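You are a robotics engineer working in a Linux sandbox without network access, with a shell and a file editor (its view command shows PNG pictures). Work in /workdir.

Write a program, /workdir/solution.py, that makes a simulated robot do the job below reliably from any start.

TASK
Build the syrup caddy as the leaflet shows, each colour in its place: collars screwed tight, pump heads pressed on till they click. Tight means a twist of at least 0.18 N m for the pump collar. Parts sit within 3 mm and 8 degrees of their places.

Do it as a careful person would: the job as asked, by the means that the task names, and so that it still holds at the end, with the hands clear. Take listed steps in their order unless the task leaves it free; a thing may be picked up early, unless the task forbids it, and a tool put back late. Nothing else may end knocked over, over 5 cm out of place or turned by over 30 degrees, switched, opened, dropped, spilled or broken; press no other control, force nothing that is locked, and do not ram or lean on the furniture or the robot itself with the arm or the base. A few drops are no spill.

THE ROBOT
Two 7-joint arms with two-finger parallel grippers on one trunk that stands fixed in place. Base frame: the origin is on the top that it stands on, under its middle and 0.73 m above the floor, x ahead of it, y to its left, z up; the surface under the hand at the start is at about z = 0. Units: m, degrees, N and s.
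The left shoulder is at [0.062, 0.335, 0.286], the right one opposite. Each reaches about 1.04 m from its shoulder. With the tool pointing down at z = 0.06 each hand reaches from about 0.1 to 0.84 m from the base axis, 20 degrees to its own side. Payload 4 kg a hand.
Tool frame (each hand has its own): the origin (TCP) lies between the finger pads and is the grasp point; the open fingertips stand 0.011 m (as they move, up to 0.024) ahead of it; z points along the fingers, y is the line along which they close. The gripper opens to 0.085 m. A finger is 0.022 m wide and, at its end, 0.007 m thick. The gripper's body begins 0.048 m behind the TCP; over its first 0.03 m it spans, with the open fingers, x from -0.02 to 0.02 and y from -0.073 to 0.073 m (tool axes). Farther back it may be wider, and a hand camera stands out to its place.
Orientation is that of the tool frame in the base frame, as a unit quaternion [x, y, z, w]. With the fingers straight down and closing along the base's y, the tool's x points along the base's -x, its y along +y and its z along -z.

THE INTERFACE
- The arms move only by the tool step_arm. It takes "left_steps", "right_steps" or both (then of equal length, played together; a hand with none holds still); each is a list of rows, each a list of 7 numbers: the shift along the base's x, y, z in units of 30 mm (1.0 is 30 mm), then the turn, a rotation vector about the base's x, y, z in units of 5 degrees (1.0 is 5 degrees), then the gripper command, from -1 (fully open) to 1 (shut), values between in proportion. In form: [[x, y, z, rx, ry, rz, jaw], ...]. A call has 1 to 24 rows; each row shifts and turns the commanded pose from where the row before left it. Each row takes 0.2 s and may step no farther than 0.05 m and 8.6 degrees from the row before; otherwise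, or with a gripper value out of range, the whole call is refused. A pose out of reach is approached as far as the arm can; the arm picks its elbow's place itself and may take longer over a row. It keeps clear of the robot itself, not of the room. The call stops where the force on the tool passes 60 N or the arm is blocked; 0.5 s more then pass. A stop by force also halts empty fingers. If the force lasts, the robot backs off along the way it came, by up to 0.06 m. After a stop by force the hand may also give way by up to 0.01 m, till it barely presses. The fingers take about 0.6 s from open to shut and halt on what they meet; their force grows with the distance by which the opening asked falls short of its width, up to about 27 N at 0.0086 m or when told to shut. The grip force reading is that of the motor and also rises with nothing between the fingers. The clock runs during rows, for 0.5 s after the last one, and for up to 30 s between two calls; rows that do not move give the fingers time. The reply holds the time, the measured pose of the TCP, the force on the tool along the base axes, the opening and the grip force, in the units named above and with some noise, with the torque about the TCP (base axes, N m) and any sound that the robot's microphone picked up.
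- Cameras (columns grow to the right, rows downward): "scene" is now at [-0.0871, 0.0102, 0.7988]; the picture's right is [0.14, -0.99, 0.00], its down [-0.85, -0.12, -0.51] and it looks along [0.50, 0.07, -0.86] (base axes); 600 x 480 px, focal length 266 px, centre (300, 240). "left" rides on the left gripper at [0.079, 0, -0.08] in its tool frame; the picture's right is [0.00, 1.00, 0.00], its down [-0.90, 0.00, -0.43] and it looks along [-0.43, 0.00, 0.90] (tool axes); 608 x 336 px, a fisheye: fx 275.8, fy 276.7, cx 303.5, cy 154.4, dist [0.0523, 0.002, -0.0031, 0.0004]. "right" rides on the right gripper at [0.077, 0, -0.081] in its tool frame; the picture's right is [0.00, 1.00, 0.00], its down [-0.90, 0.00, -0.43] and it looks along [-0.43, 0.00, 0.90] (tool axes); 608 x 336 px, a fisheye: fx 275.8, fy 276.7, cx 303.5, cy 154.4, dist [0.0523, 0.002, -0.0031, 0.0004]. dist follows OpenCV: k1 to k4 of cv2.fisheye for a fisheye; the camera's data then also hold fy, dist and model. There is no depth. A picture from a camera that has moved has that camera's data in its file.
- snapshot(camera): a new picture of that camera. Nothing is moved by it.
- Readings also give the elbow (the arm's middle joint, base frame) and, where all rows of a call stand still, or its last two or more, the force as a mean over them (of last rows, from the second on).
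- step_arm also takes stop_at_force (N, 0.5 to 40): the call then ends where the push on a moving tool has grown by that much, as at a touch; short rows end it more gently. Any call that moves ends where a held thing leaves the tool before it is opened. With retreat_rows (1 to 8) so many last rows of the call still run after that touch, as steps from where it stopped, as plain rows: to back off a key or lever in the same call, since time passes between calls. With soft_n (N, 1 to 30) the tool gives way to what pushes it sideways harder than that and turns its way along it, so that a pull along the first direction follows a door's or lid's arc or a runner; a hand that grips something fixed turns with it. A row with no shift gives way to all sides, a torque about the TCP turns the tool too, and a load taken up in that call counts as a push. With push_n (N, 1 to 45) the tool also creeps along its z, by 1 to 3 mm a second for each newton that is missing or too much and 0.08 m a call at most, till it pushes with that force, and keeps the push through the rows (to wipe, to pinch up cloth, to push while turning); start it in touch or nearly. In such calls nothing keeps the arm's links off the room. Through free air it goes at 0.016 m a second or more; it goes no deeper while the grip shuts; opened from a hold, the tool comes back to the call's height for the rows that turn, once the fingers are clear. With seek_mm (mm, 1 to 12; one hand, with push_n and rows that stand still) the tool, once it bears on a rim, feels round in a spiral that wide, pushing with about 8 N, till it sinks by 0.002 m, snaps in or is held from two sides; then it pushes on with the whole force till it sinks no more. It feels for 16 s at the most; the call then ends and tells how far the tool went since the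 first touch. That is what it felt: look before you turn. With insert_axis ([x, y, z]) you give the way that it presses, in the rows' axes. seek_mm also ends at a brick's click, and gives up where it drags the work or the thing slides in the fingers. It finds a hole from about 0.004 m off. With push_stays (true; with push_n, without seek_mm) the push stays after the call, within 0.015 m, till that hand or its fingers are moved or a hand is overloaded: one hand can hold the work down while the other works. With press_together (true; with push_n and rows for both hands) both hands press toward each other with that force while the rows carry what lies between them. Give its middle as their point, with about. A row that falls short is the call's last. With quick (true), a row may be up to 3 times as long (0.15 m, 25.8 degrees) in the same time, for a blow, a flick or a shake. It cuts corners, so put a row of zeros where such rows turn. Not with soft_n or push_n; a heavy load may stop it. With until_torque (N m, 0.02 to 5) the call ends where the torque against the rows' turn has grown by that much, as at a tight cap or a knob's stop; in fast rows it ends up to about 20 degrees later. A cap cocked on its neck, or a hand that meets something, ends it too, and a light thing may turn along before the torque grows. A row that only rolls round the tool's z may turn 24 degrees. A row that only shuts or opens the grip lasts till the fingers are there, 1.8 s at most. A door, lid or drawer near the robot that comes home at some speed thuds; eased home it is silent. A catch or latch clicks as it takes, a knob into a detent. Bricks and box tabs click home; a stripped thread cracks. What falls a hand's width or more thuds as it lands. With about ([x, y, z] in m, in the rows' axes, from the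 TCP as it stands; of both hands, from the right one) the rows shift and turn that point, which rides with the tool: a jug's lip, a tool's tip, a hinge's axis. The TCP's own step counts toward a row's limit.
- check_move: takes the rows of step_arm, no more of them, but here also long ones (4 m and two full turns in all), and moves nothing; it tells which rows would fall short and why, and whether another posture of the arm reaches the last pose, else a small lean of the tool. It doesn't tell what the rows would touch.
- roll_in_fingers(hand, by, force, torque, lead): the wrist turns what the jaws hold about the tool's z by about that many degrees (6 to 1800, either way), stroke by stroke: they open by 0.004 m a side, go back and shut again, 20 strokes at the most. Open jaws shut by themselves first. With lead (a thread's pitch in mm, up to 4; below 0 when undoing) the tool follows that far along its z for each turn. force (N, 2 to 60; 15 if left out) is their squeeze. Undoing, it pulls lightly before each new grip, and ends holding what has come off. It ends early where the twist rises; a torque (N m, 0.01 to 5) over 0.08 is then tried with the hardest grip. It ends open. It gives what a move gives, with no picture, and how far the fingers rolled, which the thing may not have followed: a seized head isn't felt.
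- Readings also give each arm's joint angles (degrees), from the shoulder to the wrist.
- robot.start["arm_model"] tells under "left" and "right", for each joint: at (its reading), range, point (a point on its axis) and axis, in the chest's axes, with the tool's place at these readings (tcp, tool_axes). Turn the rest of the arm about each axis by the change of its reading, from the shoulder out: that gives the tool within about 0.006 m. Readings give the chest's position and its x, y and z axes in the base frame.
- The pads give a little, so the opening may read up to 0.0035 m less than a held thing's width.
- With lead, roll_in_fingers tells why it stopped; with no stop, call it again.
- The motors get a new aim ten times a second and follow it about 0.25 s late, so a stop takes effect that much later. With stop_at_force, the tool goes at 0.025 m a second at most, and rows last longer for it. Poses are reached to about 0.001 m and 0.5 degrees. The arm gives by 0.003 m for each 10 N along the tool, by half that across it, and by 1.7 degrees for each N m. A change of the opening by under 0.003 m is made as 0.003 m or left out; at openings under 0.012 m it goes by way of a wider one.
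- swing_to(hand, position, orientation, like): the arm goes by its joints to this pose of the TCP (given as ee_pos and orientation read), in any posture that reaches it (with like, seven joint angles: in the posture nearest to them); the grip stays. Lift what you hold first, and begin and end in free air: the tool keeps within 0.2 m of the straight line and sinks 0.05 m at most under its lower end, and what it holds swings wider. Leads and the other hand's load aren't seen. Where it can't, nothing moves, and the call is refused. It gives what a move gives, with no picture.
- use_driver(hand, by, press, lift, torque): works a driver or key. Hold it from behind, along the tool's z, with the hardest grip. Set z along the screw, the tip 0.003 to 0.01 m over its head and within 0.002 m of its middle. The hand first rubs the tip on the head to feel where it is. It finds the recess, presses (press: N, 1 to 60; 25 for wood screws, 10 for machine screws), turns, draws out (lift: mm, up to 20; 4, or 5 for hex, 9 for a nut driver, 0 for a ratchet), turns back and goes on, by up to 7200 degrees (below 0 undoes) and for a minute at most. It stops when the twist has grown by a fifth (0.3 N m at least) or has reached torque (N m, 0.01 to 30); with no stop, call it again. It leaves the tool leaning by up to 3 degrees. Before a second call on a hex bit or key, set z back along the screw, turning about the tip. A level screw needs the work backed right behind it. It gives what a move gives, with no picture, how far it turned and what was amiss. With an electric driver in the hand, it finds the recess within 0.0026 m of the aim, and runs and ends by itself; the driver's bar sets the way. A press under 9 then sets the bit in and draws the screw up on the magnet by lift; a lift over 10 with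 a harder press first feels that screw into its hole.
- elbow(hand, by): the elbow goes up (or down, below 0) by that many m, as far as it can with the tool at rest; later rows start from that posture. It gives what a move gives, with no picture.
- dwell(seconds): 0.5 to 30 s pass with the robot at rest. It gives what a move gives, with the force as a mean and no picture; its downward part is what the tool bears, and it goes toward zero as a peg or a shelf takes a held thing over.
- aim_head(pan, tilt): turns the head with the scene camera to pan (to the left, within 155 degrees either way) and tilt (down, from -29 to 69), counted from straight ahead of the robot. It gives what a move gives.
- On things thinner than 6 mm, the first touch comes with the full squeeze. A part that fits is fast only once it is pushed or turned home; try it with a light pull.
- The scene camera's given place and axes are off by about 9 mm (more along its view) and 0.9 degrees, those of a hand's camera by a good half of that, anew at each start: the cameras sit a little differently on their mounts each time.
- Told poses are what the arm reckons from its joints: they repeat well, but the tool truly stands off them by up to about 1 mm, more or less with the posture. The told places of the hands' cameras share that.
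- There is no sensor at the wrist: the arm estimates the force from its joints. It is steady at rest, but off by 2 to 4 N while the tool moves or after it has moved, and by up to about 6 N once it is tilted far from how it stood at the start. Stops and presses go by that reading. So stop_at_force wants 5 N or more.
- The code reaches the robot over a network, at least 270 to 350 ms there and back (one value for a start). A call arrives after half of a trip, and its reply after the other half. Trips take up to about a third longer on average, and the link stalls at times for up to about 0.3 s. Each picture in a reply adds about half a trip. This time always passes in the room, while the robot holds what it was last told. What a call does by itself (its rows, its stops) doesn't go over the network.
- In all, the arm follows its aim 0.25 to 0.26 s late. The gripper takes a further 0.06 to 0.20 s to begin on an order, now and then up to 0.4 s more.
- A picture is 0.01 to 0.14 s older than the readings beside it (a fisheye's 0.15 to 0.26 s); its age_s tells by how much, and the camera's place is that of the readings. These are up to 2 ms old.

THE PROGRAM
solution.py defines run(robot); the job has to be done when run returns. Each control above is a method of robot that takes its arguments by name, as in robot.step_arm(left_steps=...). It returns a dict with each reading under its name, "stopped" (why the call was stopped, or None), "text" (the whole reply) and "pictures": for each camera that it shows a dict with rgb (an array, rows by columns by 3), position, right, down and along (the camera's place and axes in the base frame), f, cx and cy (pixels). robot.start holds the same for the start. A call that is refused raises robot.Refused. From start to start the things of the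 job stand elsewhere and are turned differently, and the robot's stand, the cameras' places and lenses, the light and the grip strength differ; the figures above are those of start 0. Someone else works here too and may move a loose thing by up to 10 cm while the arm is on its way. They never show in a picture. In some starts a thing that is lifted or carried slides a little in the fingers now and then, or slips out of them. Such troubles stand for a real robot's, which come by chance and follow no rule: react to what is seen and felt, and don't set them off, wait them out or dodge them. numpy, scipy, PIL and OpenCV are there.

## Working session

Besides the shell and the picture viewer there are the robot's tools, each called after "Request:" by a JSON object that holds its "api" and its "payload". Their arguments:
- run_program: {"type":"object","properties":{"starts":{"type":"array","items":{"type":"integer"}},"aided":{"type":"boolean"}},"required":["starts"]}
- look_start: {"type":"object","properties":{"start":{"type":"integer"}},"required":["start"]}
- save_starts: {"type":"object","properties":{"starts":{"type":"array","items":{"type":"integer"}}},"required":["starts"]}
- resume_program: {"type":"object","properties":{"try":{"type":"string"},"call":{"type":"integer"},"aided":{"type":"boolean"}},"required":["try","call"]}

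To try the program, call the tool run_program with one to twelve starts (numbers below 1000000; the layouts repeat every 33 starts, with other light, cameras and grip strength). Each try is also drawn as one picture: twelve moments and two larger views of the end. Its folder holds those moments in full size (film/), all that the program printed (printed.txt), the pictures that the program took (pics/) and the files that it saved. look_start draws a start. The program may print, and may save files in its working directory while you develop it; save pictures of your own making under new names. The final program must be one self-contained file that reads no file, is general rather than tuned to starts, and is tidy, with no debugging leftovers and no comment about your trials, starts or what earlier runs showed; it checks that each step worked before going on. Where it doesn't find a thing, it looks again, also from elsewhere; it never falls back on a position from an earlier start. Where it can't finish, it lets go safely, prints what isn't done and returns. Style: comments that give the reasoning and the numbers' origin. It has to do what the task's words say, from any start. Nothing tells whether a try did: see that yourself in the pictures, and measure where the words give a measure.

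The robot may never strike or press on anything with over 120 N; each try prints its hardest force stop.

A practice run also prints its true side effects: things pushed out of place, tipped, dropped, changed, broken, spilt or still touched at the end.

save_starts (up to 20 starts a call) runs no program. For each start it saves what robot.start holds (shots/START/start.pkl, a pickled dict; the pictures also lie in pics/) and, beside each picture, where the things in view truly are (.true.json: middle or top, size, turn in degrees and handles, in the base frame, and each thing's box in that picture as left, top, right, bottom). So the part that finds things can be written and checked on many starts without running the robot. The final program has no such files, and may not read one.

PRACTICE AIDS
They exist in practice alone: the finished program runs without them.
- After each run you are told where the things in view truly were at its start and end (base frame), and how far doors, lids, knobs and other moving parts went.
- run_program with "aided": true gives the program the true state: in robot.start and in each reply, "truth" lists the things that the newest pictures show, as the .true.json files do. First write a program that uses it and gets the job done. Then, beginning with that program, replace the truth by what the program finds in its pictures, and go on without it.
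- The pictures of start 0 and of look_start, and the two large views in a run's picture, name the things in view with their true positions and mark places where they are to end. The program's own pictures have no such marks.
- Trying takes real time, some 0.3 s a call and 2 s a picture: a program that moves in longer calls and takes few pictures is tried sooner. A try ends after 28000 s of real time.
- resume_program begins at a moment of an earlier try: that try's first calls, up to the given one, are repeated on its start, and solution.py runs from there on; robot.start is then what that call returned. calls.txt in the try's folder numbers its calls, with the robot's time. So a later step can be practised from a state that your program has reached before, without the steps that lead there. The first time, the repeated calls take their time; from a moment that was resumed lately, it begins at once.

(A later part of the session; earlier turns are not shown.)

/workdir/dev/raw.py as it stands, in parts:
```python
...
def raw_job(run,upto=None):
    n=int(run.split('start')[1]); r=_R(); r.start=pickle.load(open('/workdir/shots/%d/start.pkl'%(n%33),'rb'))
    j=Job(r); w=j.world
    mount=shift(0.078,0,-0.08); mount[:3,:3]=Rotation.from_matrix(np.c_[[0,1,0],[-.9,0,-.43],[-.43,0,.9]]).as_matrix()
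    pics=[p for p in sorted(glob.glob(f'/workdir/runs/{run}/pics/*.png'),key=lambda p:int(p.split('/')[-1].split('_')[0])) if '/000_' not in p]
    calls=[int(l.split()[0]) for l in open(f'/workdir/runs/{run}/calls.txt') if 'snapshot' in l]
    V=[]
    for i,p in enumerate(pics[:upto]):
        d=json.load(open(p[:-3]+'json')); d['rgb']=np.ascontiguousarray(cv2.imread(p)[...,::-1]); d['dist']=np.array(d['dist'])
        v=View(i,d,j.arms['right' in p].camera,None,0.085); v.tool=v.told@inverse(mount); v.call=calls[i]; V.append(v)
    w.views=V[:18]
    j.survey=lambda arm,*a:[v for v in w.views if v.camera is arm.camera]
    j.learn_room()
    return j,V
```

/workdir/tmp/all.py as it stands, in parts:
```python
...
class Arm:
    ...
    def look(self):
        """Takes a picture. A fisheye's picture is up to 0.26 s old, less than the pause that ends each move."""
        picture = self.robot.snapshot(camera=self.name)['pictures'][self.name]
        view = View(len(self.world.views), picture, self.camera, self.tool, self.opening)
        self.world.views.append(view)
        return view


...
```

View /workdir/runs/046_start248/film.png

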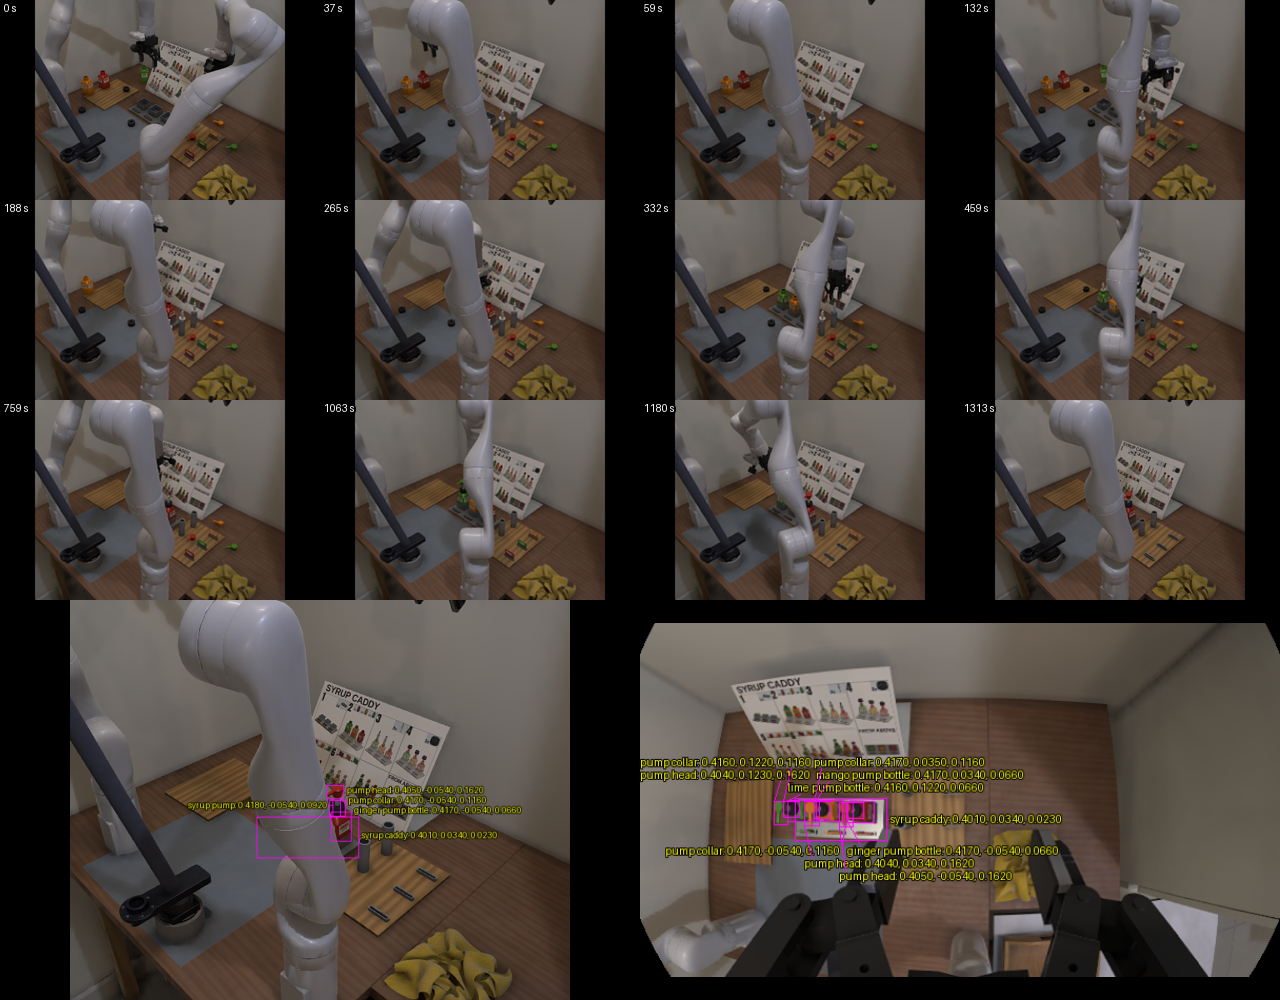

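```bash
cd /workdir; cat > dev/allpics.py <<'E'
"""allpics.py RUN_DIR first last cols scale: montage of the program's own pictures by index"""
import sys,glob,cv2,numpy as np
run=glob.glob('runs/'+sys.argv[1])[0]; a,b,cols=map(int,sys.argv[2:5]); sc=float(sys.argv[5])
calls=[l.split()[:2] for l in open(f'{run}/calls.txt') if 'snapshot' in l]
pics=[p for p in sorted(glob.glob(f'{run}/pics/*.png'),key=lambda p:int(p.split('/')[-1].split('_')[0])) if '/000_' not in p]
ims=[]
for i in list(range(len(pics)))[a:b or None]:
    im=cv2.imread(pics[i]); im=cv2.resize(im,(int(608*sc),int(336*sc)),interpolation=cv2.INTER_AREA); im=(255*(im/255.)**.7).astype(np.uint8)
    cv2.putText(im,f'{i} c{calls[i][0]} {float(calls[i][1]):.0f}s',(3,13),0,.45,(0,255,255),1); ims.append(im)
h,w=ims[0].shape[:2]; S=np.zeros((-(-len(ims)//cols)*h,cols*w,3),np.uint8)
for j,i in enumerate(ims): S[j//cols*h:][:h,j%cols*w:][:,:w]=i
cv2.imwrite(sys.argv[6],S)
E
python3 dev/allpics.py 046_start248 -12 0 4 0.7 tmp/a248.png; python3 dev/allpics.py 048_start256 40 82 6 0.45 tmp/a256.png
```

```text
(no output)
```

View /workdir/tmp/a248.png

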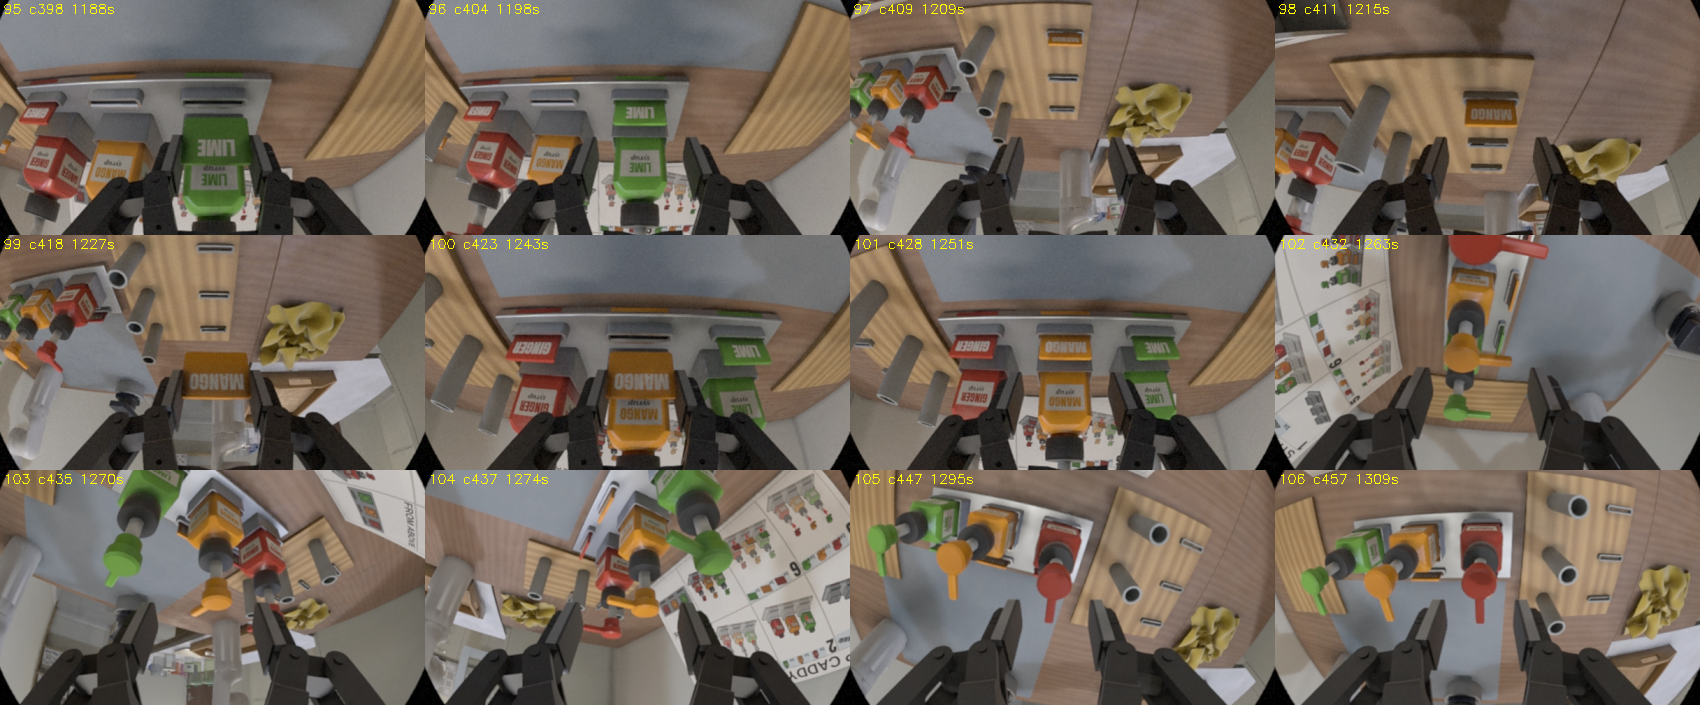

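View /workdir/tmp/a256.png

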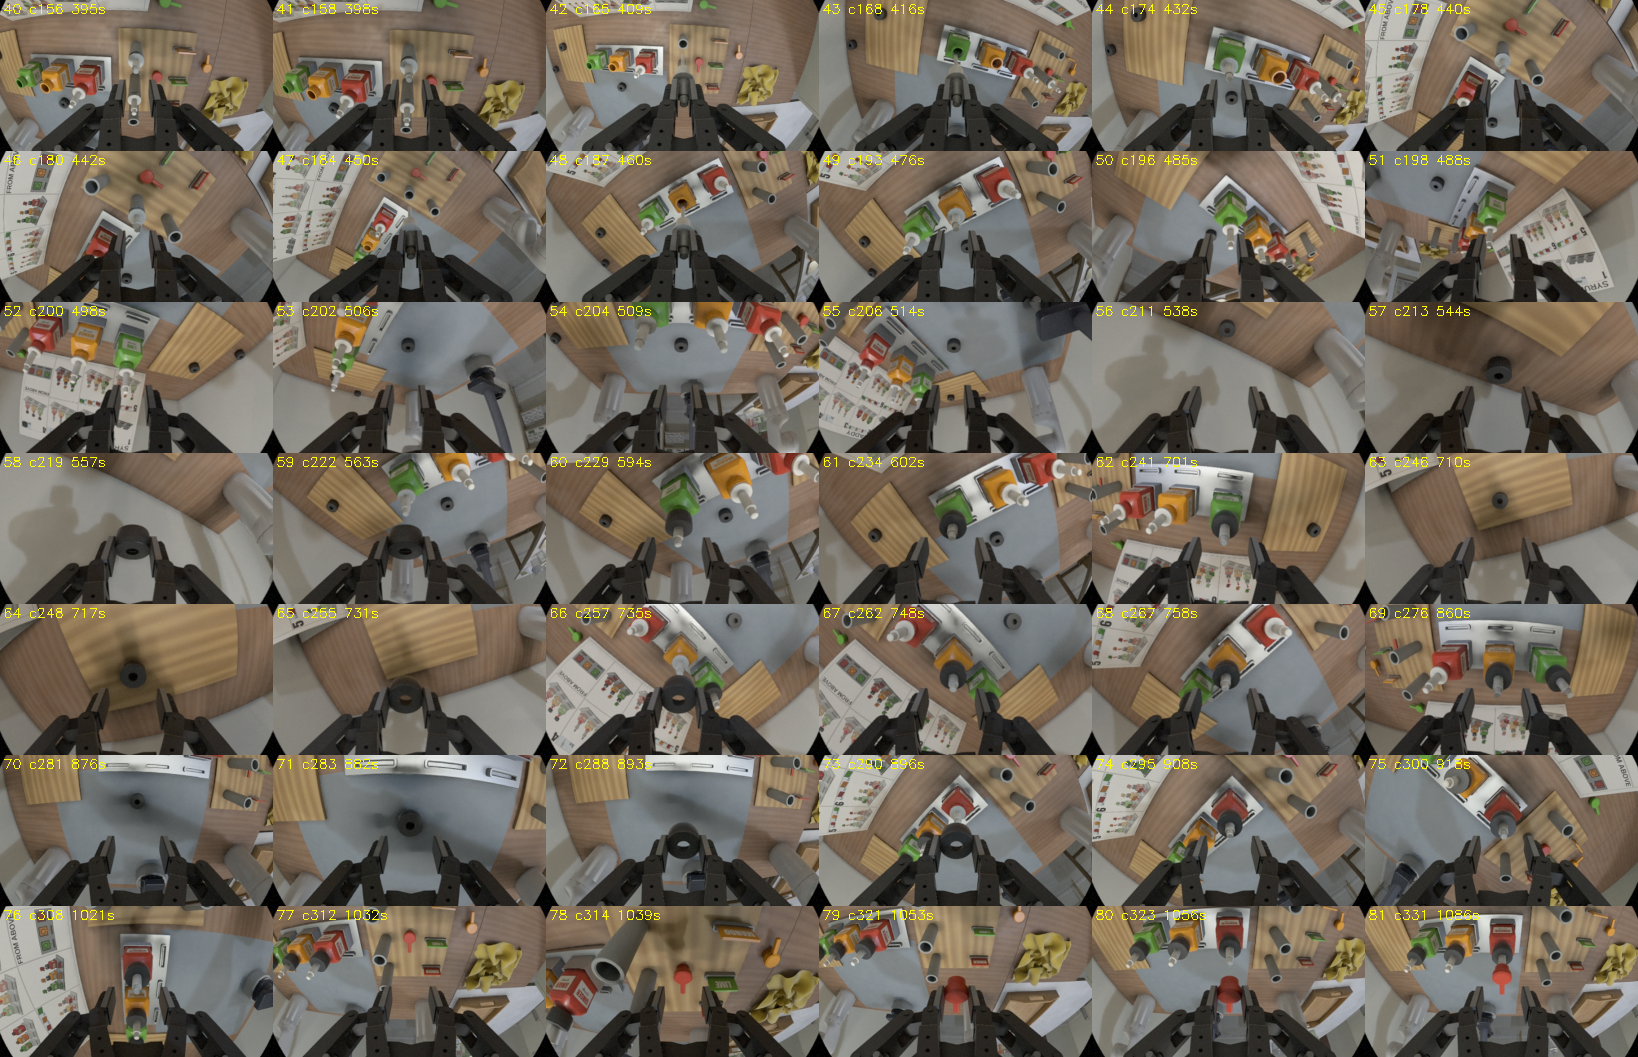

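```bash
cd /workdir; sed -n 1,330p src/p7_job.py
```

```text
# ----------------------------------------------------------------------------------------- the job

# The left hand's survey poses (x, y, z, yaw, pitch); the right hand takes their mirror images. They cover its
# half of the top from several sides, and most of them show the leaflet, whose print the calibration feeds on.
SURVEY = [(0.42, 0.06, 0.24, -10, 22), (0.40, 0.10, 0.27, 0, 0), (0.33, 0.03, 0.23, -15, -12),
          (0.42, 0.29, 0.30, 10, 0), (0.45, 0.00, 0.26, 55, 10), (0.33, 0.22, 0.29, 95, 0),
          (0.36, 0.30, 0.29, 170, 0), (0.30, 0.08, 0.27, -170, 0), (0.42, 0.20, 0.27, -65, 5)]
# A search for a lost part also looks back past the shoulder, on either side of it.
BEHIND = [(0.20, 0.12, 0.27, 165, 5), (0.26, 0.40, 0.27, -165, 10)]

# How far each kind goes into or over its counterpart (mm), and how far above that it stops for a picture:
# high enough for the camera to see past it.
DEPTH = {'bottle': 32, 'pump': 96, 'collar': 46, 'head': 10, 'plate': 9}
HOVER = {'bottle': 15, 'pump': 15, 'collar': 35, 'head': 35, 'plate': 20}
# The push that it gets (N), and how far above its place it may stop (mm): its own weight then takes it home.
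PUSH = {'bottle': 15, 'pump': 8, 'collar': 8, 'head': 20, 'plate': 8}
SHORT = {'bottle': 15, 'pump': 15, 'collar': 4, 'head': 7, 'plate': 3.5}
UNSEEN = 7 * MM         # a slide along the fingers up to this long looks much like none
THREAD = 9 * MM         # three turns of 3 mm
LOOSE = {'collar': THREAD, 'head': 6 * MM}      # how much higher these sit till they are made fast
TIGHT = 0.28            # N m: the 0.18 that is asked for and a margin for the wrist's estimate

# Slack of a held part along the tool's axes. One picture tells depth and lean poorly, and the grasp tells them well.
AS_GRASPED = (1.5, 1, 0.7, 1, 1.5, 4)
SLID = (3, 0.7, 4, 1.5, 10, 8)      # the pads leave a part free in their own plane,
ROCKED = (3, 1.5, 4, 4, 8, 6)       # and a bottle can also rock on its round shoulder


def nearest_alike(kind, pose, former):
    """Of the poses that the part's symmetry makes alike, the one nearest to a former pose."""
    between = pose[:3, :3].T @ former[:3, :3]
    angle = np.degrees(np.arctan2(between[1, 0] - between[0, 1], between[0, 0] + between[1, 1]))
    step = 360 / SYMMETRY[kind] if SYMMETRY[kind] < 24 else 0.01
    return pose @ turn('z', step * round(angle / step))


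def is_edge_on(part, view):
    """Whether this is a plate that is seen along its faces: many poses in its own plane then look alike."""
    return part.kind == 'plate' and abs(unit(view.eye - part.centre) @ part.pose[:3, 1]) < 0.2


class Job:
    def __init__(self, robot):
        self.world, readings = World(), dict(robot.start)
        self.arms = left, right = [Arm(name, robot, readings, self.world) for name in ('left', 'right')]
        left.other, right.other = right, left
        self.planner = Planner(self.world, self.arms)
        self.parts = []
        # The robot's own fixed parts: the two shoulder columns and the scene camera's pole between them.
        self.world.things += [rod(arm.chain.shoulder * (1, 1, 0), arm.chain.shoulder, 100) for arm in self.arms]
        self.world.things.append(rod(np.zeros(3), np.array([-0.06, 0, 0.9]), 100))

    # ------------------------------------------------------------------------------------ finding

    def survey(self, arm, poses, aside=0):
        """Takes a picture from each of the poses, turned `aside` by so many degrees."""
        arm.other.rest()
        arm.rise()
        views = []
        for x, y, z, yaw, pitch in poses:
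            with contextlib.suppress(Barred):
                arm.travel(arm.raised(tool_pose(x, y * arm.side, z, yaw * arm.side + aside, pitch)))
                views.append(self.look(arm))
        return views

    def study_leaflet(self):
        """Calibrates the cameras and reads the leaflet; if that fails, it tries again from other sides."""
        for aside in (0, 20, -20):
            try:
                spots = [calibrate(self.survey(arm, SURVEY, aside)) for arm in self.arms]
                self.world.read_leaflet(np.concatenate(spots))
                return
            except Trouble as trouble:
                print(f'Looking again: {trouble}.')
        raise Trouble("the leaflet can't be read")

    def learn_room(self):
        world = self.world
        self.study_leaflet()
        world.map_room()
        world.caddy = Thing('caddy', 'metal')
        self.parts = [Thing(kind, {'pump': 'white', 'collar': 'black'}.get(kind, colour), seat=seat_of(kind, place))
                      for kind in SEATS for place, colour in enumerate(world.order)]
        # The big things come first, so that it is known what they hide.
        by_size = 'bottle', 'pump', 'head', 'plate', 'collar'
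        for thing in [world.caddy] + sorted(self.parts, key=lambda part: by_size.index(part.kind)):
            thing.sure = self.recognise(thing) > 0.45
            if thing.pose is not None and in_holder(thing, thing.pose):
                world.things.append(Thing(HOLDERS[thing.kind], 'grey', upright(thing.pose)))

    def recognise(self, thing, anyhow=False, near=None):
        """Gives the thing the pose that best fits the pictures since it last moved; returns how well it fits."""
        world = self.world
        if thing in world.things:
            world.things.remove(thing)
        views = world.views[thing.since:]
        found = [world.find_caddy(thing, views) if thing is world.caddy
                 else world.find_part(thing, views, anyhow, near)]
        if thing.pose is not None and thing is not world.caddy:
            # A part that has slipped may have dropped back into its holder, or into its place.
            feet = world.empty_holders(thing) + [moved(world.caddy.pose @ thing.seat, LOOSE.get(thing.kind, 0.0) * UP)]
            found += [world.fit_standing(thing, foot, views)
                      for foot in feet if norm((foot - thing.pose)[:2, 3]) < 0.06]
            found.append(world.doubted(thing, *world.refit(thing, views), views))
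            if anyhow and thing.kind == 'head' and max(share for _, share in found) < 0.4:
                # After a knock it can hang cocked on its stem, far above the heights that are searched.
                found.append(world.doubted(thing, *world.fit_anyhow(thing, thing.centre, views), views))
            if max(share for _, share in found) < 0.4:
                pose, share = world.find_part(thing, views, anyhow, near, behind=True)
                found += [(pose, share)] * (share > 0.35)
        pose, share = max(found, key=lambda one: one[1])
        if pose is not None:
            self.place(thing, pose)
            world.things.append(thing)
        return share

    def place(self, thing, pose):
        """Notes a new pose. What is built into the caddy goes with it."""
        if thing is self.world.caddy and thing.pose is not None:
            for part in self.parts:
                if part.built:
                    part.pose = pose @ inverse(thing.pose) @ part.pose
        thing.pose = pose

    def lose(self, thing):
        thing.sure, thing.since = False, len(self.world.views)

    def is_gone(self, part, view):
        """Whether a picture plainly shows the part's place, but not its colour there. A pump is too thin to tell."""
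        inside = [part.middle + out * (part.corners - part.middle) for out in (0.5, 0.85)]
        probes = carry(part.pose, np.concatenate(inside))
        pixels = view.project(probes)
        shown = (view.read(view.clear, pixels) > 0) & ~self.world.screens(part).hide(probes, view.eye)
        in_plain_view = part.kind != 'pump' and norm(part.centre - view.eye) < 0.35 and shown.mean() > 0.7
        return in_plain_view and view.read(view.mask(part.colour), pixels[shown]).mean() < 15

    def look(self, arm):
        """Takes a picture, and notes loose parts that are no longer where it should show them."""
        view = arm.look()
        if arm.held is not None:
            view.cover(arm.held)
        for part in self.loose():
            if view.number > part.found + 2 and self.is_gone(part, view):
                part.sure, part.since = False, view.number
        return view

    def holder_of(self, part):
        return next((arm for arm in self.arms if arm.held is part), None)

    def loose(self):
        """The parts that are known to wait somewhere on the top."""
        return [part for part in self.parts if part.sure and not part.built and not self.holder_of(part)]

    def lookers(self, y):
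        """The arms to look with, the nearer first. An arm with a load looks itself rather than wait high up."""
        return [arm for arm in self.arms if arm.held is not None] or sorted(self.arms, key=lambda arm: -arm.side * y)

    def look_at(self, spot):
        """Three pictures of a spot from as different sides as can be reached."""
        world = self.world
        for arm in self.lookers(spot[1]):
            tools = np.array([tool_pose(0, 0, 0, yaw, pitch)
                              for yaw in range(0, 360, 20) for pitch in (-20, 0, 15, 30)])
            # This ray, in the tool's frame, passes well above the fingertips in the picture.
            eye, ray = np.array([0.079, 0, -0.08]), tools[:, :3, :3] @ np.array([-0.25, 0, 0.97])
            tools = moved(tools, spot - 0.22 * ray - carry(tools, eye[None])[:, 0])
            tools = moved(tools, ray * ((arm.raised(tools) - tools)[:, 2, 3] / ray[:, 2])[:, None])
            joints, room = arm.chain.solve(tools)
            balls = np.concatenate([arm.chain.balls(joints)[1], carry_balls(tools, arm.load())], 1)
            obstacles = [thing for thing in world.things if thing is not arm.held] + arm.other.parked
            screens = Screens([thing for thing in world.things if thing.distance(spot) > 0.02])
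            eyes = carry(tools, eye[None])[:, 0]
            worth = np.array([-9.0 if screens.hide(spot[None], one)[0] else -2 * norm(one - spot) for one in eyes])
            worth[(room < 5) | (world.clearance(balls, obstacles) < 0.02)] = -9
            if np.sum(worth > -9) < 3:
                continue
            arm.other.rest()
            arm.rise()
            earlier = [spot - view.eye for view in world.views[-3:] if norm(spot - view.eye) < 0.35] or [-UP]
            first = len(world.views)
            for _ in range(6):
                novelty = np.min([angle_between(ray, one) for one in earlier], 0).clip(None, 50) / 40
                best = np.argmax(worth + novelty - 0.1 * np.abs(joints - arm.joints).max(1))
                if worth[best] == -9 or len(world.views) == first + 3:
                    break
                worth[best] = -9
                earlier.append(ray[best])
                with contextlib.suppress(Barred):
                    arm.travel(tools[best])
                    self.look(arm)
            return

    def find(self, thing):
        """Looks for a thing where it is thought to be, then all over the top, and last wherever it seems to be."""
        share, last = 0.0, None if thing.pose is None else thing.centre
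        surveyors = self.lookers(0 if thing.pose is None else thing.pose[1, 3])
        for count, surveyor in enumerate([None, None, *surveyors, None]):
            if surveyor:
                self.survey(surveyor, SURVEY + BEHIND)
                self.recognise(thing)
            if thing.pose is not None:
                spot = thing.centre * (1, 1, 0) + min(thing.centre[2], 0.04) * UP
                self.look_at(spot)
                share = self.recognise(thing, True, last if count < 2 else None)
                if share > (0.3 if thing.kind == 'plate' else 0.4) and norm((thing.centre - spot)[:2]) < 0.08:
                    break
        thing.sure = share > 0.3
        if not thing.sure:
            raise Trouble(f"the {thing} can't be found")
        thing.found, thing.built = len(self.world.views), thing.built and self.is_at_place(thing)

    def find_missing(self):
        for thing in [self.world.caddy] + self.parts:
            if not thing.sure:
                self.find(thing)

    def confirm(self, part, view):
        """Refines a part's pose with a close picture. False if it isn't there."""
        world = self.world
        screens = world.screens(part)
        if in_holder(part, part.pose):
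            pose, _ = world.fit_standing(part, upright(part.pose), world.views[part.since:])
            # A plate that is gripped askew stays so, and one fit puts only some 5 degrees right.
            starts = [pose @ turn('z', by) for by in ((0, -9, 9) if part.kind == 'plate' else (0,))]
            pose, share = max((fit(part, start, [view], screens, (3, 3, 0.3, 0.5, 0.5, 4), (5, 3, 2, 2))
                               for start in starts), key=lambda one: one[1])
        else:
            seen, share = fit(part, part.pose, [view], screens, (5, 5, 1, 3, 3, 10))
            if share < 0.2 or norm(carry(seen, part.middle) - part.centre) > 10 * MM:
                return False
            views = world.views[part.since:]
            pose, _ = max(world.fit_at(part, part.centre, views), world.refit(part, views), key=lambda one: one[1])
            # The other pictures settle how it rests; this one shares the hand's own error and settles where.
            pose, share = fit(part, pose, [view], screens, (3, 3, 0.3, 0.5, 0.5, 5), (3, 3, 2, 2))
        if share > 0.2:
            part.pose = nearest_alike(part.kind, pose, part.pose)
        return share > 0.2

    def measure_held(self, arm):
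        """Takes a picture and finds from it how the part sits in the fingers, where it may have slid or swung."""
        part, view, bare = arm.held, arm.look(), Screens([])
        pose, share = fit(part, part.pose, [view], bare, AS_GRASPED, (8, 5, 3, 2, 2), arm.tool)
        slack = ROCKED if part.kind == 'bottle' else SLID
        other, better = search(part, part.pose, view, bare, slack, arm.tool)
        if better < 0.5 or share < 0.35:
            pads = shift(z=0.01)
            starts = [moved(arm.tool @ pads @ turn('y', swung) @ inverse(pads) @ inverse(arm.grasp), -slid * UP)
                      for slid in (0, 0.007, 0.014, 0.021) for swung in (-30, -16, -8, 0, 8, 16, 30)]
            others = [search(part, start, view, bare, slack, arm.tool, 2) for start in starts]
            other, better = max([(other, better)] + others, key=lambda one: one[1])
        # Even on a part that hasn't moved the free fit gains up to 0.3, by drifting up to 5 mm along the line of sight.
        distance, angle = apart(nearest_alike(part.kind, other, pose), pose)
        # A plate that is held by its ends can stand askew between the pads, which shows from 4 degrees on.
        askew = part.kind == 'plate' and angle_between(other[:3, 0], pose[:3, 0]) > 4
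        gone, shifted = 0 < share < 0.15, (distance > UNSEEN or angle > 9 or askew) and not is_edge_on(part, view)
        if better > max(share + 0.2, 0 if gone else 0.45) and (share < 0.3 or shifted):
            pose, share = other, better
        if part.kind == 'head' and share > 0.3 and arm.width > 15 * MM:     # a finger may have pushed the spout aside
            pose = turned_to_spout(part.placed(pose), [view], bare)
            pose, share = fit(part, pose, [view], bare, (0.3, 0.3, 0.3, 0.3, 0.3, 4), (3, 2), arm.tool)
        if share > 0.15:
            part.pose, arm.grasp = pose, inverse(pose) @ arm.tool
        view.cover(part)
        return view

    def measure_seat(self, part, view):
        """The pose that the part is to take, from a close picture of what it goes into or onto."""
        world, caddy = self.world, self.world.caddy
        screens = world.screens(caddy, part)
        pose, share = fit(caddy, caddy.pose, [view], screens, (3, 3, 0.3, 0.1, 0.1, 1.5), (5, 3, 2, 1.5, 1.5))
        if share > 0.22 and norm((pose - caddy.pose)[:3, 3]) < 6 * MM:
            self.place(caddy, moved(pose, (caddy.pose - pose)[2, 3] * UP))      # it can only slide
        elif share and view.number > caddy.found + 3:   # if it has just been found, this picture shows too little of it
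            self.lose(caddy)
            raise Trouble("the caddy isn't where it was")
        goal = caddy.pose @ part.seat
        # A bottle has a millimetre of play in its socket, and a pump as much in the neck: follow them upward.
        for kind in {'pump': ['bottle'], 'collar': ['bottle', 'pump'], 'head': ['collar', 'pump']}.get(part.kind, ()):
            below = self.part_at(kind, part)
            shown = Thing('stem', 'white') if kind == 'pump' else below
            start = moved(caddy.pose @ below.seat, (goal - caddy.pose @ part.seat)[:3, 3])
            pose, share = fit(shown, start, [view], world.screens(below, part), (1, 1, 0.3, 0.5, 0.5, 1), (3, 3, 2, 2))
            if share > 0.25:
                goal[:2, 3] = carry(pose, shown.corners[-1, 2] * UP)[:2]
            elif kind == 'bottle' and part.kind == 'pump' and 0 < share < 0.2:
                below.built = False
                self.lose(below)
                raise Trouble(f"the {below} isn't in its socket")
        return goal

    def part_at(self, kind, neighbour):
        """The part of that kind that belongs to the same bottle."""
        return next(part for part in self.parts if part.kind == kind and part.seat[0, 3] == neighbour.seat[0, 3])

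    # ----------------------------------------------------------------------------------- handling

    def fly_to(self, arm, tool):
        """Brings the hand to free air above a pose."""
        arm.other.rest()
        if norm((tool - arm.tool)[:2, 3]) > 0.01 or apart(tool, arm.tool)[1] > 10:
            arm.rise()
            arm.travel(arm.raised(tool))

    def come_over(self, arm, tool):
        """Brings the hand down to a pose from above, feeling for anything that isn't expected there."""
        self.fly_to(arm, tool)
        try:
            arm.go(tool, within=3 * MM, step=0.006, stop_at_force=12)
        except Touched:
            for part in self.loose():
                if part.distance(arm.tool[:3, 3]) < 0.08:       # as far as the open fingers stand out
                    self.lose(part)
            raise

    def pick(self, part):
        for _ in range(6):
            self.find_missing()
            arm, grasp = self.planner.to_pick(part)
            planned = part.pose
            arm.make_ready(grasp.width + GAP)
            # Someone may have moved things meanwhile: look before going down among them, and again from near by.
            self.fly_to(arm, planned @ grasp.pose @ shift(z=-BACK))
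            self.look(arm)
            if not all(other.sure for other in self.parts):
                continue
            self.planner.failed.append(planned @ grasp.pose)        # it stays on that list if the step doesn't work
            self.come_over(arm, planned @ grasp.pose @ shift(z=-BACK))
            view = self.look(arm)
```

```bash
cd /workdir; sed -n 330,710p src/p7_job.py
```

```text
            view = self.look(arm)
            if not self.confirm(part, view):
                part.sure, part.since = False, view.number
                continue
            self.planner.failed.pop()
            part.sure, tool = True, part.pose @ grasp.pose
            if apart(part.pose, planned)[1] > 12 or not all(other.sure for other in self.parts) \
                    or self.planner.rate(arm, part, tool[None], np.array([grasp.width]), measured=True)[0] == np.inf:
                continue
            for holder in self.world.things:
                if holder.kind == HOLDERS.get(part.kind) and norm((holder.pose - part.pose)[:3, 3]) < 0.01:
                    holder.pose = upright(part.pose)
            self.planner.failed.append(tool)
            self.lose(part)
            arm.go(tool @ shift(z=-BACK), within=1.5 * MM)
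            self.take(arm, part, grasp, tool)
            self.planner.failed.pop()
            arm.rise(0.02)
            self.measure_held(arm)
            return arm
        raise Trouble(f"the {part} doesn't keep still for a grasp")

    def take(self, arm, part, grasp, tool):
        """Goes in along the fingers and shuts them. If that doesn't work, it comes out the same way."""
        start = arm.tool
        try:
            arm.go(tool, within=MM, step=0.004, stop_at_force=9)
            if grasp.feel:
                arm.grip(grasp.width + 7 * MM)
                arm.line(tool @ shift(z=grasp.feel), step=0.001, stop_at_force=5)
            arm.grip(0)
            # The pads give by up to 3.5 mm. A bottle is 4 mm narrower below its shoulder, a slanting plate wider.
            least, most = {'bottle': (-8, 3), 'plate': (-4, 5)}.get(part.kind, (-4, 3))
            if not max(grasp.width + least * MM, MM) < arm.opening < grasp.width + most * MM:
                raise Trouble(f"the fingers didn't close on the {part} as they should")
        except Trouble:
            arm.grip(grasp.width + GAP)
            arm.go(start, within=10 * MM, step=0.015)
            raise
        # The pads have centred the part; along them it is still where it was seen.
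        off = carry(inverse(tool), arm.tool[:3, 3]) * (1, 0, 1)
        arm.held, arm.grasp, arm.width = part, grasp.pose @ shift(*off), arm.opening
        arm.mishaps, arm.astray, part.sure = 0, False, True

    def drag(self, plate, arm, tool, by):
        """Draws a lying plate along under the shut fingertips. Their pads hold it better than the top does."""
        arm.make_ready(0)
        self.fly_to(arm, tool @ shift(z=-BACK))
        self.look(arm)
        if not all(part.sure for part in self.parts):
            return
        self.planner.failed.append(tool)        # should the plate stay here, it is tried another way
        self.come_over(arm, tool @ shift(z=-BACK))
        self.lose(plate)
        try:
            arm.go(tool @ shift(z=-8 * MM), within=1.5 * MM, step=0.004, stop_at_force=9)
            arm.line(tool @ shift(z=6 * MM), step=0.0015, stop_at_force=5)
            arm.line(moved(arm.tool, by), step=0.004, push_n=8, stop_at_force=12)    # 5 N is enough to take it along
            plate.pose = moved(plate.pose, (arm.tool - tool)[:3, 3])
        finally:
            arm.go(arm.tool @ shift(z=-BACK), within=5 * MM, step=0.015)

    def let_go(self, arm):
        part, arm.held = arm.held, None
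        self.lose(part)
        arm.grip(max(arm.width, 6 * MM) + GAP)
        arm.go(arm.tool @ shift(z=-BACK), within=5 * MM, step=0.015)
        part.sure = True

    def hover(self, arm, pose, height):
        """Brings the held part so high above a pose and returns a picture from there.

        If the part has slid, the hand makes up for that, provided that it then still has room to go down.
        """
        part, above = arm.held, moved(pose, height * UP)
        for _ in range(3):
            self.come_over(arm, above @ arm.grasp)
            view = self.measure_held(arm)
            if self.planner.rate(arm, part, (pose @ arm.grasp)[None], np.array([arm.width]))[0] == np.inf:
                raise Trouble(f'the {part} has shifted in the fingers, so that the hand lacks room')
            distance, angle = apart(part.pose, above)
            if distance < 6 * MM and angle < 6:
                break
        return view

    def lower(self, arm, pose, depth, force):
        """Lowers the held part over the last `depth` to a pose, or till it touches."""
        tool = pose @ arm.grasp
        arm.go(moved(tool, (depth + 6 * MM) * UP), within=MM, step=0.006, stop_at_force=12)
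        # A push on a chamfer shifts the part toward the hole, so the next one may get further.
        for _ in range(3):
            before = arm.tool[2, 3]
            stopped = arm.line(moved(tool, -3 * MM * UP), step=0.0025, stop_at_force=force)['stopped']
            if not stopped or before - arm.tool[2, 3] < MM or (arm.tool - tool)[2, 3] < 4 * MM:
                break

    def insert(self, arm, pose, building):
        """Puts the held part into or onto its counterpart and lets go. On a miss it feels round, then looks again."""
        part = arm.held
        depth, short = DEPTH[part.kind] * MM, SHORT[part.kind] * MM
        rest = THREAD * (part.kind == 'collar')
        for spiral in (4, 6):
            view = self.hover(arm, pose, rest + depth + HOVER[part.kind] * MM)
            if building:
                pose = nearest_alike(part.kind, self.measure_seat(part, view), pose)
            aim = moved(pose, rest * UP)
            self.lower(arm, aim, depth, 6 if part.kind == 'head' else PUSH[part.kind])
            felt = False
            if part.kind == 'head' or (part.pose - aim)[2, 3] > short:
                reply = arm.feel_in(PUSH[part.kind], spiral)
                part.fast, felt = 'snap' in str(reply.get('heard')), 'sank' in (reply['stopped'] or '')
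            # Where the hand felt it go in, the part may be as much lower as it can slide in the fingers unseen.
            if part.fast or (part.pose - aim)[2, 3] < short + UNSEEN * felt or part.kind == 'head' and self.sticks(arm):
                self.let_go(arm)
                part.pose = aim
                return
            arm.go(moved(aim @ arm.grasp, (depth + 8 * MM) * UP), within=10 * MM, step=0.006)
        arm.mishaps += 1
        if building:
            self.lose(self.world.caddy)
        raise Trouble(f"the {part} doesn't go in")

    def sticks(self, arm):
        """Whether a head that stopped high is on its stem all the same. If so, the bottle follows a short lift."""
        start, lift = arm.tool, (DEPTH['head'] + 2) * MM * UP
        arm.go(moved(start, lift), within=2 * MM, step=0.003)
        view = arm.look()
        view.cover(arm.held)
        below = [self.part_at(kind, arm.held) for kind in ('bottle', 'collar')]
        screens = self.world.screens(arm.held, self.part_at('pump', arm.held), *below)
        stayed, rose = (sum(fit(part, moved(part.pose, by), [view], screens, (1, 1, 1, 1, 1, 1), (3, 3, 2, 2))[1]
                            for part in below) for by in (0 * lift, lift))
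        if rose > stayed:
            arm.line(start, step=0.002, stop_at_force=8)
        return rose > stayed

    def press_head(self, arm, head):
        """Presses a head that sits loose on its stem with the shut fingertips, which can't slide as a grip does."""
        tools = spins(head.pose, 24) @ tool_pose(0, 0, 0.023 + 0.024)  # the head's height and the fingertips' reach
        tool = tools[self.planner.rate(arm, head, moved(tools, 0.01 * UP), np.zeros(len(tools))).argmin()]
        arm.make_ready(0)
        self.come_over(arm, moved(tool, 0.02 * UP))
        reply = arm.line(moved(tool, -0.014 * UP), step=0.002, stop_at_force=34)
        head.fast = 'snap' in str(reply.get('heard'))
        # The snap may have gone unheard; but a head that bears this push at its place is on.
        head.fast |= bool(reply['stopped']) and (arm.tool - tool)[2, 3] < 2.5 * MM
        arm.go(moved(tool, BACK * UP), within=5 * MM, step=0.015)
        if not head.fast:
            raise Trouble(f"the {head} doesn't snap on")

    def tighten(self, arm, collar):
        """Rolls the collar down its thread till the wrist feels the twist."""
        tools = spins(collar.pose, 24) @ grasps_of('collar')[0].pose
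        joints, room = arm.chain.solve(tools)
        tool = tools[np.argmin(np.abs(joints[:, 6]) + 9 * (room < 5))]      # each stroke turns the wrist by 120 degrees
        arm.make_ready(36 * MM + GAP)
        self.come_over(arm, tool @ shift(z=-BACK))
        view = self.look(arm)
        pose, share = fit(collar, collar.pose, [view], self.world.screens(collar), (2, 2, 1, 1, 1, 1), (5, 3, 2, 2))
        if share < 0.2:
            collar.sure = False
            raise Trouble("the collar isn't on its neck")
        tool[:2, 3] = pose[:2, 3]
        arm.go(tool @ shift(z=-BACK), within=MM)
        arm.go(tool, within=MM, step=0.004, stop_at_force=9)
        rolled = 0.0
        while rolled < 2200 and not collar.fast:
            reply = arm.call('roll_in_fingers', hand=arm.name, by=1200, force=20, torque=TIGHT, lead=3)
            rolled, collar.fast = rolled + max(reply['fingers rolled'], 100), 'torque' in (reply['stopped'] or '')
        self.lose(collar)
        arm.go(arm.tool @ shift(z=-BACK), within=5 * MM, step=0.015)
        if not collar.fast:
            raise Trouble("the collar doesn't get tight")
        collar.pose, collar.sure = self.world.caddy.pose @ collar.seat, True

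    def set_down(self, arm, pose):
        part = arm.held
        if in_holder(part, pose):
            self.insert(arm, pose, False)
        else:
            self.hover(arm, pose, 0.03)
            self.lower(arm, pose, 4 * MM, 6)
            if (part.pose - pose)[2, 3] > 8 * MM:
                raise Trouble(f'something is in the way of the {part}')
            self.let_go(arm)
            part.pose = pose
        self.look(arm)

    def get_rid(self, arm):
        """Frees the hand: on a stage if that can be done, else by laying the part down however it is held."""
        part = arm.held
        try:
            arm.rise()
            if not arm.astray:
                self.measure_held(arm)
                self.set_down(arm, self.planner.to_go_on(arm, afresh=True)[1])
        except Trouble as trouble:
            print(f'While freeing the hand: {trouble}.')
        if arm.held is not None:
            tool = self.planner.to_be_rid(arm)
            self.come_over(arm, moved(tool, 0.04 * UP))
            arm.line(moved(tool, -0.01 * UP), step=0.0025, stop_at_force=7)
            self.let_go(arm)
            part.sure = False

    def hand_over(self, giver, grasp):
        part, taker = giver.held, giver.other
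        pose = self.planner.meeting(giver, grasp)
        taker.rest()
        giver.rise()
        giver.travel(pose @ giver.grasp)
        self.measure_held(giver)
        tool = part.pose @ grasp.pose
        taker.make_ready(grasp.width + GAP)
        taker.travel(tool @ shift(z=-1.5 * BACK))
        self.take(taker, part, grasp, tool)
        self.let_go(giver)
        giver.go(giver.tool @ shift(z=-0.5 * BACK), within=10 * MM)
        giver.rest()
        self.measure_held(taker)

    def is_at_place(self, part, high=0.0):
        """Whether the part is in or on its counterpart, or up to `high` above that.

        There it is held to a millimetre or so; the 5 mm and 10 degrees only allow for the pictures' error.
        """
        goal = self.world.caddy.pose @ part.seat
        goal = moved(goal, np.clip((part.pose - goal)[2, 3], 0, high) * UP)
        distance, angle = apart(nearest_alike('collar' if part.kind == 'head' else part.kind, part.pose, goal), goal)
        return distance < 5 * MM and angle < 10 and not self.holder_of(part)

    def is_turned(self, head):
        """Whether the spout points amiss: 8 degrees are allowed, of which 3 are kept for the pictures' error."""
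        return apart(head.pose, self.world.caddy.pose @ head.seat)[1] > 5

    def bring(self, part):
        """Takes the part and gets it to its place, if need be by way of a stage or of the other hand."""
        if not self.holder_of(part):
            for _ in range(2):
                plan = self.planner.is_stuck(part) and self.planner.to_drag(part)
                if plan:
                    self.drag(part, *plan)
                    self.find_missing()
            # One that stands in a tube or stand has no better place to wait.
            others = [other for other in self.loose() if other is not part and not in_holder(other, other.pose)]
            other = self.planner.in_the_way(part, others)
            if other is not None:
                self.get_rid(self.pick(other))
        for _ in range(5):
            arm = self.holder_of(part) or self.pick(part)
            self.find_missing()
            way, target = self.planner.to_go_on(arm)
            if way == 'build':
                self.insert(arm, target, True)
                return arm
            (self.hand_over if way == 'pass' else self.set_down)(arm, target)
        raise Trouble(f"the {part} doesn't get to its place")

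    def check(self, part, view):
        """Measures a part that has been let go at its place."""
        before = self.world.caddy.pose
        self.measure_seat(part, view)
        if not part.built:      # it may have dragged the caddy along
            part.pose = self.world.caddy.pose @ inverse(before) @ part.pose
        if part.kind == 'head':
            part.pose = turned_to_spout(part, self.world.views[part.since:], self.world.screens(part))
        shown = Thing('pump', 'white', shape=part.shape[3:]) if part.kind == 'pump' else part
        pose, share = fit(shown, part.pose, [view], self.world.screens(part), (2, 2, 1, 2, 2, 6), (5, 3, 2, 2))
        # The fingers hide much of a collar or head. An empty slot has a plate's outline, but not its colour.
        seen = share > (0.25 if part.kind in LOOSE else 0.4) and not self.is_gone(part, view)
        if seen:
            part.pose = pose
            if is_edge_on(part, view):
                self.find(part)
        if not seen or not self.is_at_place(part, 0.0 if part.fast else LOOSE.get(part.kind, 0.0)):
            part.sure = False
            raise Trouble(f"the {part} doesn't seem to sit right")

    def aim_spout(self, arm, head):
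        """Turns a head on its stem till the spout points over the slot."""
        goal = self.world.caddy.pose @ head.seat
        goal[:3, 3] = head.pose[:3, 3]
        grasps = [grasp for grasp in grasps_of('head') if grasp.style[:2] == (0, 0)]
        tools, widths = np.array([grasp.pose for grasp in grasps]), np.array([grasp.width for grasp in grasps])
        costs = sum(self.planner.rate(arm, head, pose @ tools, widths) for pose in (head.pose, goal))
        grasp = grasps[np.argmin(costs + [grasp.cost for grasp in grasps])]
        arm.make_ready(grasp.width + GAP)
        self.come_over(arm, head.pose @ grasp.pose @ shift(z=-BACK))
        self.take(arm, head, grasp, head.pose @ grasp.pose)
        try:
            arm.go(goal @ grasp.pose)
        finally:
            self.let_go(arm)

    def build_in(self, part):
        """Goes on from wherever the part is now."""
        self.find_missing()
        arm = self.lookers(self.world.caddy.pose[1, 3])[0]
        if not self.is_at_place(part, LOOSE.get(part.kind, 0.0)):
            arm = self.bring(part)
            self.check(part, self.look(arm))
        part.fast &= self.is_at_place(part)
        if part.kind in LOOSE and not part.fast:
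            (self.tighten if part.kind == 'collar' else self.press_head)(arm, part)
            self.check(part, self.look(arm))
        if part.kind == 'head' and self.is_turned(part):
            self.aim_spout(arm, part)
            self.check(part, self.look(arm))
            return
        part.built = True

    def review(self):
        """Looks at the finished caddy from three sides; a part that doesn't show at its place counts as not built."""
        world, first = self.world, len(self.world.views)
        self.look_at(world.caddy.pose[:3, 3] + 0.07 * UP)
        views = world.views[first:]
        for part in self.parts if views else ():
            if part.kind != 'pump':     # little shows of a pump, but its head sits on it
                screens = world.screens(part)
                share = max(fit(part, part.pose, [view], screens, (3, 3, 1, 1, 1, 3), (5, 3, 2, 2))[1]
                            for view in views)
                # A part's colour mostly overlaps its silhouette by over 0.1, and an empty place by 0.03 at most.
                overlap = world.patches(part, part.centre, views).overlap(part.pose[None])[0]
                if share < 0.15 or part.colour in COLOURS and overlap < 0.04:
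                    part.built, part.sure, part.since = False, False, first
                elif part.kind == 'head':
                    part.pose = turned_to_spout(part, views, screens)
                    part.pose = trimmed_to_spout(part, views, screens)
                    part.built = not self.is_turned(part)

    def build(self):
        """The leaflet's steps in their order. Within a step the order is free, so a part that is hemmed in can wait."""
        self.learn_room()
        # The middle comes last: while its slot is empty, a plate can pass through it from one arm to the other.
        queue = [self.parts[first + place] for first in range(0, len(self.parts), 3) for place in (2, 0, 1)]
        tries, reviewed = dict.fromkeys(queue, 0), False
        while not (reviewed and all(part.built for part in queue)):
            waiting = [part for part in queue if not part.built]
            part = waiting[0] if waiting else None
            if part is not None:
                tries[part] += 1
            try:
                for arm in self.arms:
                    if arm.held is not None and (arm.held is not part or arm.mishaps > 1 or arm.astray):
                        self.get_rid(arm)
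                if part is None:
                    reviewed = True
                    self.review()
                else:
                    self.build_in(part)
            except Trouble as trouble:
                print(f'Trying again: {trouble}.')
                for arm in self.arms:
                    arm.mishaps += 1
                if isinstance(trouble, NoWay) and part is not None and not self.holder_of(part):
                    queue.sort(key=lambda other: (list(SEATS).index(other.kind), other is part))
                    part.sure, self.planner.bold = False, tries[part] > 1
            if part is not None and not part.built and tries[part] > 9:
                raise Trouble(f"the {part} couldn't be built in")
            self.planner.bold &= part is not None and not part.built

    def clear_hands(self):
        for arm in sorted(self.arms, key=lambda arm: arm.held is None):
            try:
                if arm.held is not None:
                    self.get_rid(arm)
                arm.rest()
            except Trouble as trouble:
                print(f'While clearing the hands: {trouble}.')


def run(robot):
    job = Job(robot)
    try:
        job.build()
        print('The caddy is built.')
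    except Trouble as trouble:
        missing = [f"{part.kind} ({job.part_at('bottle', part).colour})" for part in job.parts if not part.built]
        print(f'Stopped: {trouble}. Not done:', ', '.join(missing) or 'the whole job')
    finally:
        job.clear_hands()
```

```bash
cd /workdir; cat dev/mk.sh; python3 dev/allpics.py 048_start258 50 92 6 0.45 tmp/a258.png; python3 dev/allpics.py 048_start265 18 48 6 0.45 tmp/a265.png
```

```text
cd /workdir; cat src/p*.py dev/hooks.py $1 > solution.py; python3 -m py_compile solution.py && rm -rf __pycache__; wc -l solution.py
```

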